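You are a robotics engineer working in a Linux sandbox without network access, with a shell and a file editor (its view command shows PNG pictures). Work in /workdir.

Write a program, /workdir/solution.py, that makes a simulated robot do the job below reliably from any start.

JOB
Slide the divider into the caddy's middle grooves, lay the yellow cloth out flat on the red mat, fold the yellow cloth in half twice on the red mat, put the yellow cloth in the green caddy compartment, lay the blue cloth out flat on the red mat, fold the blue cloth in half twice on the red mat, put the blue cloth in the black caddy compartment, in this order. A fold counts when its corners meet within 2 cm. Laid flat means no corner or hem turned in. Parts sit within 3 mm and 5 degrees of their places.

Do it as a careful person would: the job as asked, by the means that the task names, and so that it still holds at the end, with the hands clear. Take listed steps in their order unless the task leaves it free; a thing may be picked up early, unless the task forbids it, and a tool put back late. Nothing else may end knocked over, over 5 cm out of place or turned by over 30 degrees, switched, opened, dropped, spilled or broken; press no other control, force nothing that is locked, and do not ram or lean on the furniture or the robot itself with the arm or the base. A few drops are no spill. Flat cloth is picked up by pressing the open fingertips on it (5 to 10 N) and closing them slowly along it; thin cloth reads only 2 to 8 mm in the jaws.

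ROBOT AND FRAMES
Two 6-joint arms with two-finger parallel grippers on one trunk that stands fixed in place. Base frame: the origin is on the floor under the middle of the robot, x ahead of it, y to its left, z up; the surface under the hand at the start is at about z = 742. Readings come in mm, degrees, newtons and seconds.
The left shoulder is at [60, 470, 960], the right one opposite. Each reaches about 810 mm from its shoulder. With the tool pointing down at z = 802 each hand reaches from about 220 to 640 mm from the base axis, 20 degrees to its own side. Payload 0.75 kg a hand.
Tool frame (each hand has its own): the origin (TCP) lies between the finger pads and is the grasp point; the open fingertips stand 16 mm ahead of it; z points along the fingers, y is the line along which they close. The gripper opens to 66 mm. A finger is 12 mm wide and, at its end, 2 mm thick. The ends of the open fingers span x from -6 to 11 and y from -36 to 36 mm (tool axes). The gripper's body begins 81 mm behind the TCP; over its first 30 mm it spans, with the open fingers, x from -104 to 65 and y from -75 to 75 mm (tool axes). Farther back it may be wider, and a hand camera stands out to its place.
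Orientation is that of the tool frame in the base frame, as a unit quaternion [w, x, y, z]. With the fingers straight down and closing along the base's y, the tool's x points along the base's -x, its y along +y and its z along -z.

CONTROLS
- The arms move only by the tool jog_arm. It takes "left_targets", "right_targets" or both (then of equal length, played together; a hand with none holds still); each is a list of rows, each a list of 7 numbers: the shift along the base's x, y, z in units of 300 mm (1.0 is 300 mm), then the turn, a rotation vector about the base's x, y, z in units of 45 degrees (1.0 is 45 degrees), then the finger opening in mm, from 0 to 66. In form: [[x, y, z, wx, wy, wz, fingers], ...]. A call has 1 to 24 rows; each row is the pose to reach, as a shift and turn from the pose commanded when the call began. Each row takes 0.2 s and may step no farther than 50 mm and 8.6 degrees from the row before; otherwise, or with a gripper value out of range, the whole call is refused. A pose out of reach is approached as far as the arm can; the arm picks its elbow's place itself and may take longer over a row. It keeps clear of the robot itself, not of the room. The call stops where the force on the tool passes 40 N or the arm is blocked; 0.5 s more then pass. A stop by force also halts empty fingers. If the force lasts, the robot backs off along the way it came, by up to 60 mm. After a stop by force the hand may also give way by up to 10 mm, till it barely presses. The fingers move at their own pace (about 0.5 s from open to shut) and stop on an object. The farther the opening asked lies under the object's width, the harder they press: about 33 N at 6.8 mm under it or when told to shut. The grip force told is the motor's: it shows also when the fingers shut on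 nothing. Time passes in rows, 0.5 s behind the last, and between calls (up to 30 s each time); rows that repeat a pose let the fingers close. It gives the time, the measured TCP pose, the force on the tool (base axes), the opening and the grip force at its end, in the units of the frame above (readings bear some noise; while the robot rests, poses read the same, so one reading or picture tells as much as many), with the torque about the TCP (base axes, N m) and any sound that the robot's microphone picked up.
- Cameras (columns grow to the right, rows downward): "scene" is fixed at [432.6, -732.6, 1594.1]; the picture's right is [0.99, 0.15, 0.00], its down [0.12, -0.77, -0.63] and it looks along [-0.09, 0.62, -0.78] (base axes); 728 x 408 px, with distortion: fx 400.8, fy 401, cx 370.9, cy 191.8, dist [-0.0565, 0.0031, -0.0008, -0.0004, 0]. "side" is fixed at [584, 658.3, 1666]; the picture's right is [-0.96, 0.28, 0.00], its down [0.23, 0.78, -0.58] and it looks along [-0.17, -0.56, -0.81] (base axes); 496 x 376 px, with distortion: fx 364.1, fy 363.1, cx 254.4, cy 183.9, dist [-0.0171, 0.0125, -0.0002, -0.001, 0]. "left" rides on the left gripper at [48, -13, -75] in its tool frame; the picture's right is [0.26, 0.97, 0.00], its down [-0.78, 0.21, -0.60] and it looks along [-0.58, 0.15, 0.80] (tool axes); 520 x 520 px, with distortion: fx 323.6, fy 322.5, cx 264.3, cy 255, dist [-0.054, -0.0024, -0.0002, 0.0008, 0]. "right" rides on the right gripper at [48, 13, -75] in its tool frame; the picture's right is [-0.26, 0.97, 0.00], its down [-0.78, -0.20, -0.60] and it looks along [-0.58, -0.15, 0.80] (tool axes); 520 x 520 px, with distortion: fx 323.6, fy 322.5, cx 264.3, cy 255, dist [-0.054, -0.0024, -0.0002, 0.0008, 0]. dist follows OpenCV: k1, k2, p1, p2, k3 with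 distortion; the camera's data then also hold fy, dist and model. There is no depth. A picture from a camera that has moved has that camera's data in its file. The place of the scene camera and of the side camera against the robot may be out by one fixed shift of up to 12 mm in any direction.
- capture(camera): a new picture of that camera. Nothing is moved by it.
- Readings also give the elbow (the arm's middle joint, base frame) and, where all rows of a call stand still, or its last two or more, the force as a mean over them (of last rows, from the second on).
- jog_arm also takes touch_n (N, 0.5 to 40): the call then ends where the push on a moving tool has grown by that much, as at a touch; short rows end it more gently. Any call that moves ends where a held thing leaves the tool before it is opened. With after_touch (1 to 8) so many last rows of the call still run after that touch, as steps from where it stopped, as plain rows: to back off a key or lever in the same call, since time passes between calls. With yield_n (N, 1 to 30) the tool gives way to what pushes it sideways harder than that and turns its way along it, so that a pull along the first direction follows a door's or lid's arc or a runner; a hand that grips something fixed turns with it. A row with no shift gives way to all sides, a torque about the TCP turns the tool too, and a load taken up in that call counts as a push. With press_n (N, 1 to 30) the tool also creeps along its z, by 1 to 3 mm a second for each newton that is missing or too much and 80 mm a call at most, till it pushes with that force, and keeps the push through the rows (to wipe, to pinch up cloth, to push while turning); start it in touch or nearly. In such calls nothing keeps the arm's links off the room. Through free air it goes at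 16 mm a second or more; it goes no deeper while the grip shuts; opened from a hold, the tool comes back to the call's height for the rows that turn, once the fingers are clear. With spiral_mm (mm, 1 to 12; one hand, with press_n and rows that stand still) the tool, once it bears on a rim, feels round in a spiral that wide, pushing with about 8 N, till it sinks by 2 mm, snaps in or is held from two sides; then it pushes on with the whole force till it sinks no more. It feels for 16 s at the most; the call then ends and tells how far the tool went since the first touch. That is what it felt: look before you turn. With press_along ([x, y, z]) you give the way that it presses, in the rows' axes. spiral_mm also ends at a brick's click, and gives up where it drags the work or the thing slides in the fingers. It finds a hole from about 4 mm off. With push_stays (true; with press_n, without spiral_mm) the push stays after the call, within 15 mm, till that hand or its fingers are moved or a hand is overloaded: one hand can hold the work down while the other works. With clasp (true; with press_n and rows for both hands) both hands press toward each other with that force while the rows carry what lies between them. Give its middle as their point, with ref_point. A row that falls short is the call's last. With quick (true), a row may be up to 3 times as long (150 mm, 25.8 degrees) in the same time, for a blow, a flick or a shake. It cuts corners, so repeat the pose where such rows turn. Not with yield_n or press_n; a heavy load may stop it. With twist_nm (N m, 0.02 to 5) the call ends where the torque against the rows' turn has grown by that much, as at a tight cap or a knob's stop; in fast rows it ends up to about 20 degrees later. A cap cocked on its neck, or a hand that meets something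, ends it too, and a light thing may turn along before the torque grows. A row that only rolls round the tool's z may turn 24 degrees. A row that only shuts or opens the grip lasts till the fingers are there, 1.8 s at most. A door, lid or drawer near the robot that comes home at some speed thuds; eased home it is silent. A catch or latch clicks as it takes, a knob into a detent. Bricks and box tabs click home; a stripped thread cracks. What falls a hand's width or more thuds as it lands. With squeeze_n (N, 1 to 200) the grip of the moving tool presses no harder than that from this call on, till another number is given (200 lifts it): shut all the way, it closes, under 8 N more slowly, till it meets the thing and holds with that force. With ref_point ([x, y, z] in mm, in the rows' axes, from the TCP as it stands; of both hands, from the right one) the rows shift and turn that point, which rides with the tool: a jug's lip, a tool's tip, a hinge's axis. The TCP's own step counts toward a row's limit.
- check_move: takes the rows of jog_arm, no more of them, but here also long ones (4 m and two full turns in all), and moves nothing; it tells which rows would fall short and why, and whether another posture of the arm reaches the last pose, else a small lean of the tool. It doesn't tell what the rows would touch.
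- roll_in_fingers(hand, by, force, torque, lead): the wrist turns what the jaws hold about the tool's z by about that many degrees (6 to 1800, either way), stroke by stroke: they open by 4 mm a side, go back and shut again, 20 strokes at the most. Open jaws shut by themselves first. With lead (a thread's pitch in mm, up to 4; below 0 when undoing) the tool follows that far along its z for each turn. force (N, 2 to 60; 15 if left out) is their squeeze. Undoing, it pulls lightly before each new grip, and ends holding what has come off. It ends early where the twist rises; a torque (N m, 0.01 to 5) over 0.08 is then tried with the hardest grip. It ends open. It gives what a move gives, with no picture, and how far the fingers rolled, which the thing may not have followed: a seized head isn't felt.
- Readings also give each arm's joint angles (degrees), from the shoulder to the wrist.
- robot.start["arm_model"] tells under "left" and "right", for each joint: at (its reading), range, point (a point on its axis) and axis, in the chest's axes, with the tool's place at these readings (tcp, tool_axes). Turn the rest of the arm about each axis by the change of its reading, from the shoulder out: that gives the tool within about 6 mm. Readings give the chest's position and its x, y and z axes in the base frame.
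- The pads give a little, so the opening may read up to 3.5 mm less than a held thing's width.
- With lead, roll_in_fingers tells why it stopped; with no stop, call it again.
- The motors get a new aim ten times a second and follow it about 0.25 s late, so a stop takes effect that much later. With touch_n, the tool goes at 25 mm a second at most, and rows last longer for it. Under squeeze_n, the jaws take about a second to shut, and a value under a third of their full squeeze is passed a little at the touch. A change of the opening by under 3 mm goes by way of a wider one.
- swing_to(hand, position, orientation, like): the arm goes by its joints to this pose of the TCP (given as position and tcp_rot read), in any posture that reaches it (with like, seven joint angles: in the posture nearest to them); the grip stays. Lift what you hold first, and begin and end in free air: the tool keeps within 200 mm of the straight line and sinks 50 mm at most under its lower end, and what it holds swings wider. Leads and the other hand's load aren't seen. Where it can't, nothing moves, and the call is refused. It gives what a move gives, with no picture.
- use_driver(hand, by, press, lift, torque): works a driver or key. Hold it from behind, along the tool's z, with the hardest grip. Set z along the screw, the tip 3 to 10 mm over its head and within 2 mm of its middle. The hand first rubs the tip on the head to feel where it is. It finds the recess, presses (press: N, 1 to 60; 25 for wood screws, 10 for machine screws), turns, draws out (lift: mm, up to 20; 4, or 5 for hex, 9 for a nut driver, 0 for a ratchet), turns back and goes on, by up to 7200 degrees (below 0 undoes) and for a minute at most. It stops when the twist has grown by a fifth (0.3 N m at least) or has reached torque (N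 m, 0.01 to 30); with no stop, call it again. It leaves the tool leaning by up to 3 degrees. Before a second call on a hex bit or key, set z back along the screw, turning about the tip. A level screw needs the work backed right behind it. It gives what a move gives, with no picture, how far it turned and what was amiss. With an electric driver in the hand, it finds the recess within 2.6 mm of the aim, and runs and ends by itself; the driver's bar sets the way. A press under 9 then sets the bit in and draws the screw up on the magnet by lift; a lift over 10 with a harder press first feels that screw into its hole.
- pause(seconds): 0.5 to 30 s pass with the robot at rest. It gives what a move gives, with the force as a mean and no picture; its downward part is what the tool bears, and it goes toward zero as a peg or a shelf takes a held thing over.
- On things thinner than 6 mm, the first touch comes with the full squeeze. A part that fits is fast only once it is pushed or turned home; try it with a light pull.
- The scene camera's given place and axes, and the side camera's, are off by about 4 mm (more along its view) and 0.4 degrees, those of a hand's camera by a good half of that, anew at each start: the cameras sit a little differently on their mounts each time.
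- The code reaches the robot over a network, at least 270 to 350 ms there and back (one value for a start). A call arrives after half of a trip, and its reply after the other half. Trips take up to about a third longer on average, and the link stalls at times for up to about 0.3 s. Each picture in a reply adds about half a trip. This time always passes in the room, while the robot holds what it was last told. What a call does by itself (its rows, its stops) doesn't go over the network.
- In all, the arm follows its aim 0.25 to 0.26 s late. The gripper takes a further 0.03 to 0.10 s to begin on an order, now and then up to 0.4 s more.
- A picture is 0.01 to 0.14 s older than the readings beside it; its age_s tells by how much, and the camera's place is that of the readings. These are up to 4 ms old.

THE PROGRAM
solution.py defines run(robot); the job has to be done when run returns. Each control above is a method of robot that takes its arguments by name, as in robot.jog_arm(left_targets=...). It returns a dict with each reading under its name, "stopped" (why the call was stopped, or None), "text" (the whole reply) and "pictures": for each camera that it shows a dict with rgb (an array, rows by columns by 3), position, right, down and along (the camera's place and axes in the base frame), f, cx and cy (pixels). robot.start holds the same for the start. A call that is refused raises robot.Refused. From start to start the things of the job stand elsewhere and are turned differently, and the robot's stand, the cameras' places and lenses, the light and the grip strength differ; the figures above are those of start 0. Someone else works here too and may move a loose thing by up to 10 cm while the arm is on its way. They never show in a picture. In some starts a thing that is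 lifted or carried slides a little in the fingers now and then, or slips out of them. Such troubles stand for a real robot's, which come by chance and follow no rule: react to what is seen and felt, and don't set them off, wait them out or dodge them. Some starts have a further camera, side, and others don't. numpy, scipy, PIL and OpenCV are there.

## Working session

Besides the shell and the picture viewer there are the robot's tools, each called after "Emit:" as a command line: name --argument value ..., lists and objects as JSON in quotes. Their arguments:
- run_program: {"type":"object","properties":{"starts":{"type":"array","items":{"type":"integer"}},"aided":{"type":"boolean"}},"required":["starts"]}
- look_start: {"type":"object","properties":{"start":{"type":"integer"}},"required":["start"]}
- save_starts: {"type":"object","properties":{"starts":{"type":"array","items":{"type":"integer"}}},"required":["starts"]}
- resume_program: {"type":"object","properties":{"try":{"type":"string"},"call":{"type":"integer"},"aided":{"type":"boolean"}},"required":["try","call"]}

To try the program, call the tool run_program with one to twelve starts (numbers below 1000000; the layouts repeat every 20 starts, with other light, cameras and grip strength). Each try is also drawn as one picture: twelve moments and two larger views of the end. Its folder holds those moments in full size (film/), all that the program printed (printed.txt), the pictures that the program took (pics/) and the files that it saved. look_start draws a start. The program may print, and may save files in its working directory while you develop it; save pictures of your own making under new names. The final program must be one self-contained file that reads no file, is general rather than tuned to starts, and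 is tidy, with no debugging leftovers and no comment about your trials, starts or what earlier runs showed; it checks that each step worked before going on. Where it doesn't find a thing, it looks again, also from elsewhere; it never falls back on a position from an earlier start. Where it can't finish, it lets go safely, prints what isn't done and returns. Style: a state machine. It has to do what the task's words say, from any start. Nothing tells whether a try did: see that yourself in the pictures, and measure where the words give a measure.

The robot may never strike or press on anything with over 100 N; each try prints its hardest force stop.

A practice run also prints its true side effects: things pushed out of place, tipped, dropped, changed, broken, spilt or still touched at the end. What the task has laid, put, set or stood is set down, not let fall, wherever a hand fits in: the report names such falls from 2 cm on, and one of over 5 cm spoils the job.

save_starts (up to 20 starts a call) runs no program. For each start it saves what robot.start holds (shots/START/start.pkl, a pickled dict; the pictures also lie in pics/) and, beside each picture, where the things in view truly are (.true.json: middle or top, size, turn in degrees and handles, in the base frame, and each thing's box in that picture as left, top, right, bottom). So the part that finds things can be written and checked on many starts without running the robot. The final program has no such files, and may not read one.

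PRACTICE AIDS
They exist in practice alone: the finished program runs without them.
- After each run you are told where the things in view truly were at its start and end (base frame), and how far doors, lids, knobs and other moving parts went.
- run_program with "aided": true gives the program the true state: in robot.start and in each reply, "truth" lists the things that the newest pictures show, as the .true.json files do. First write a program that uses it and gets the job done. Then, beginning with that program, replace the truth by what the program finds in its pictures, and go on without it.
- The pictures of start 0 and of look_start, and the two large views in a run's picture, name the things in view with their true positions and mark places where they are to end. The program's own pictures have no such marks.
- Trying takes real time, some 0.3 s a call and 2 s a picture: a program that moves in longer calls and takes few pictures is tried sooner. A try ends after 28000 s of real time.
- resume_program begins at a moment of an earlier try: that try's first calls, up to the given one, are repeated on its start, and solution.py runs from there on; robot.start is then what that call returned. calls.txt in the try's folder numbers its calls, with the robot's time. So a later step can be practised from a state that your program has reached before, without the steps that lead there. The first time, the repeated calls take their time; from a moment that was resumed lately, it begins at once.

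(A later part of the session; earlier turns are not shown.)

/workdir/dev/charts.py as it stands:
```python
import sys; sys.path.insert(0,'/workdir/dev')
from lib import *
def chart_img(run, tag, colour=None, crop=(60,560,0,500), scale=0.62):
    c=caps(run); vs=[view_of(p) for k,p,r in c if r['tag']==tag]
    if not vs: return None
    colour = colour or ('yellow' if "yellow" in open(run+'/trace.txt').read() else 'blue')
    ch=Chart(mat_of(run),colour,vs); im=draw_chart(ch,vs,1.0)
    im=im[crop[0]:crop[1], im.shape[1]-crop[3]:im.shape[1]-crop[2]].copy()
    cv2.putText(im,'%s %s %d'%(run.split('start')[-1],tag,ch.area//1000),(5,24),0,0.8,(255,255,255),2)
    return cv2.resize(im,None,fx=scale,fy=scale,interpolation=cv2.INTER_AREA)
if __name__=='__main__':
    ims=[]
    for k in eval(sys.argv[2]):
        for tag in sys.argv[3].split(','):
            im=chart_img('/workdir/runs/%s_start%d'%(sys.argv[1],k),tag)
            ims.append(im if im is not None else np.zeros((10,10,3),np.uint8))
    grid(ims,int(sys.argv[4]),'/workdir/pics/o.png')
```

View /workdir/runs/009_start6/film.png

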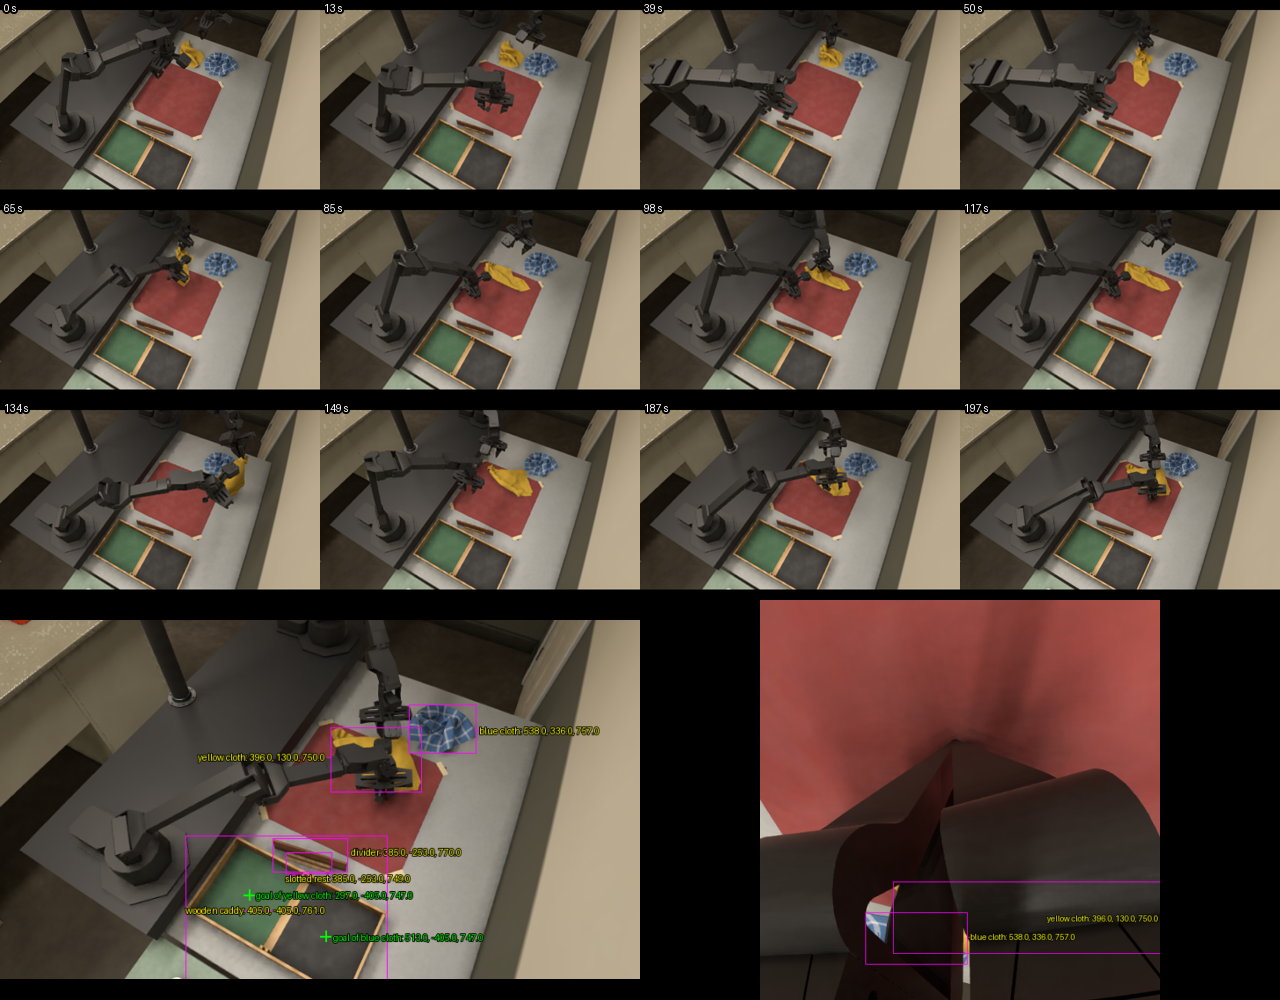

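```bash
cd /workdir; for k in 0 1 2 3 4 5 6 7; do echo -n "$k: "; cat runs/008_start$k/printed.txt | cut -c1-330; echo; done; cd dev; python3 charts.py 008 "[1,2,3,6,7]" "S tail0,S apex0,S after0" 6
```

```text
0: yellow 40 7 0 0 1: A l1.8/33; tail 370 C r2.3/6; apex 232 D l1.7/2; area 38 P l1.1/33 r2.2/4; area 55 

1: blue 40 7 0 0 1: A l0.0/19; A l2.7/19; tail 314 C r4.2/3; apex 280 D l2.4/3; area 76 unreachable; 

2: yellow 32 7 0 1 1: A l1.6/32; tail 377 C r0.0/26; C r0.3/25; C r0.0/26; 

3: blue 32 7 0 1 1: A l2.6/32; tail 294 C r0.0/25; C r1.8/32; apex 272 D l2.1/32; area 75 P l0.0/25 r0.2/25; 

4: yellow 26 7 0 0 1: A l2.3/8; tail 315 C r0.0/12; C r0.7/0; C r0.0/2; 

5: blue 26 7 0 0 1: A l3.8/3; tail 335 C r0.2/9; C r0.1/10; C r0.0/11; 

6: yellow 40 7 1 1 1: A l7.1/19; tail 287 C r2.0/33; apex 274 D l0.0/2; D l1.3/0; D l1.6/33; area 77 P l1.2/33 r1.3/33; area 87 

7: blue 40 7 1 1 1: A l2.6/18; tail 307 C r1.9/26; apex 253 D l1.7/24; area 67 P l1.9/25 r2.2/26; area 76 
```

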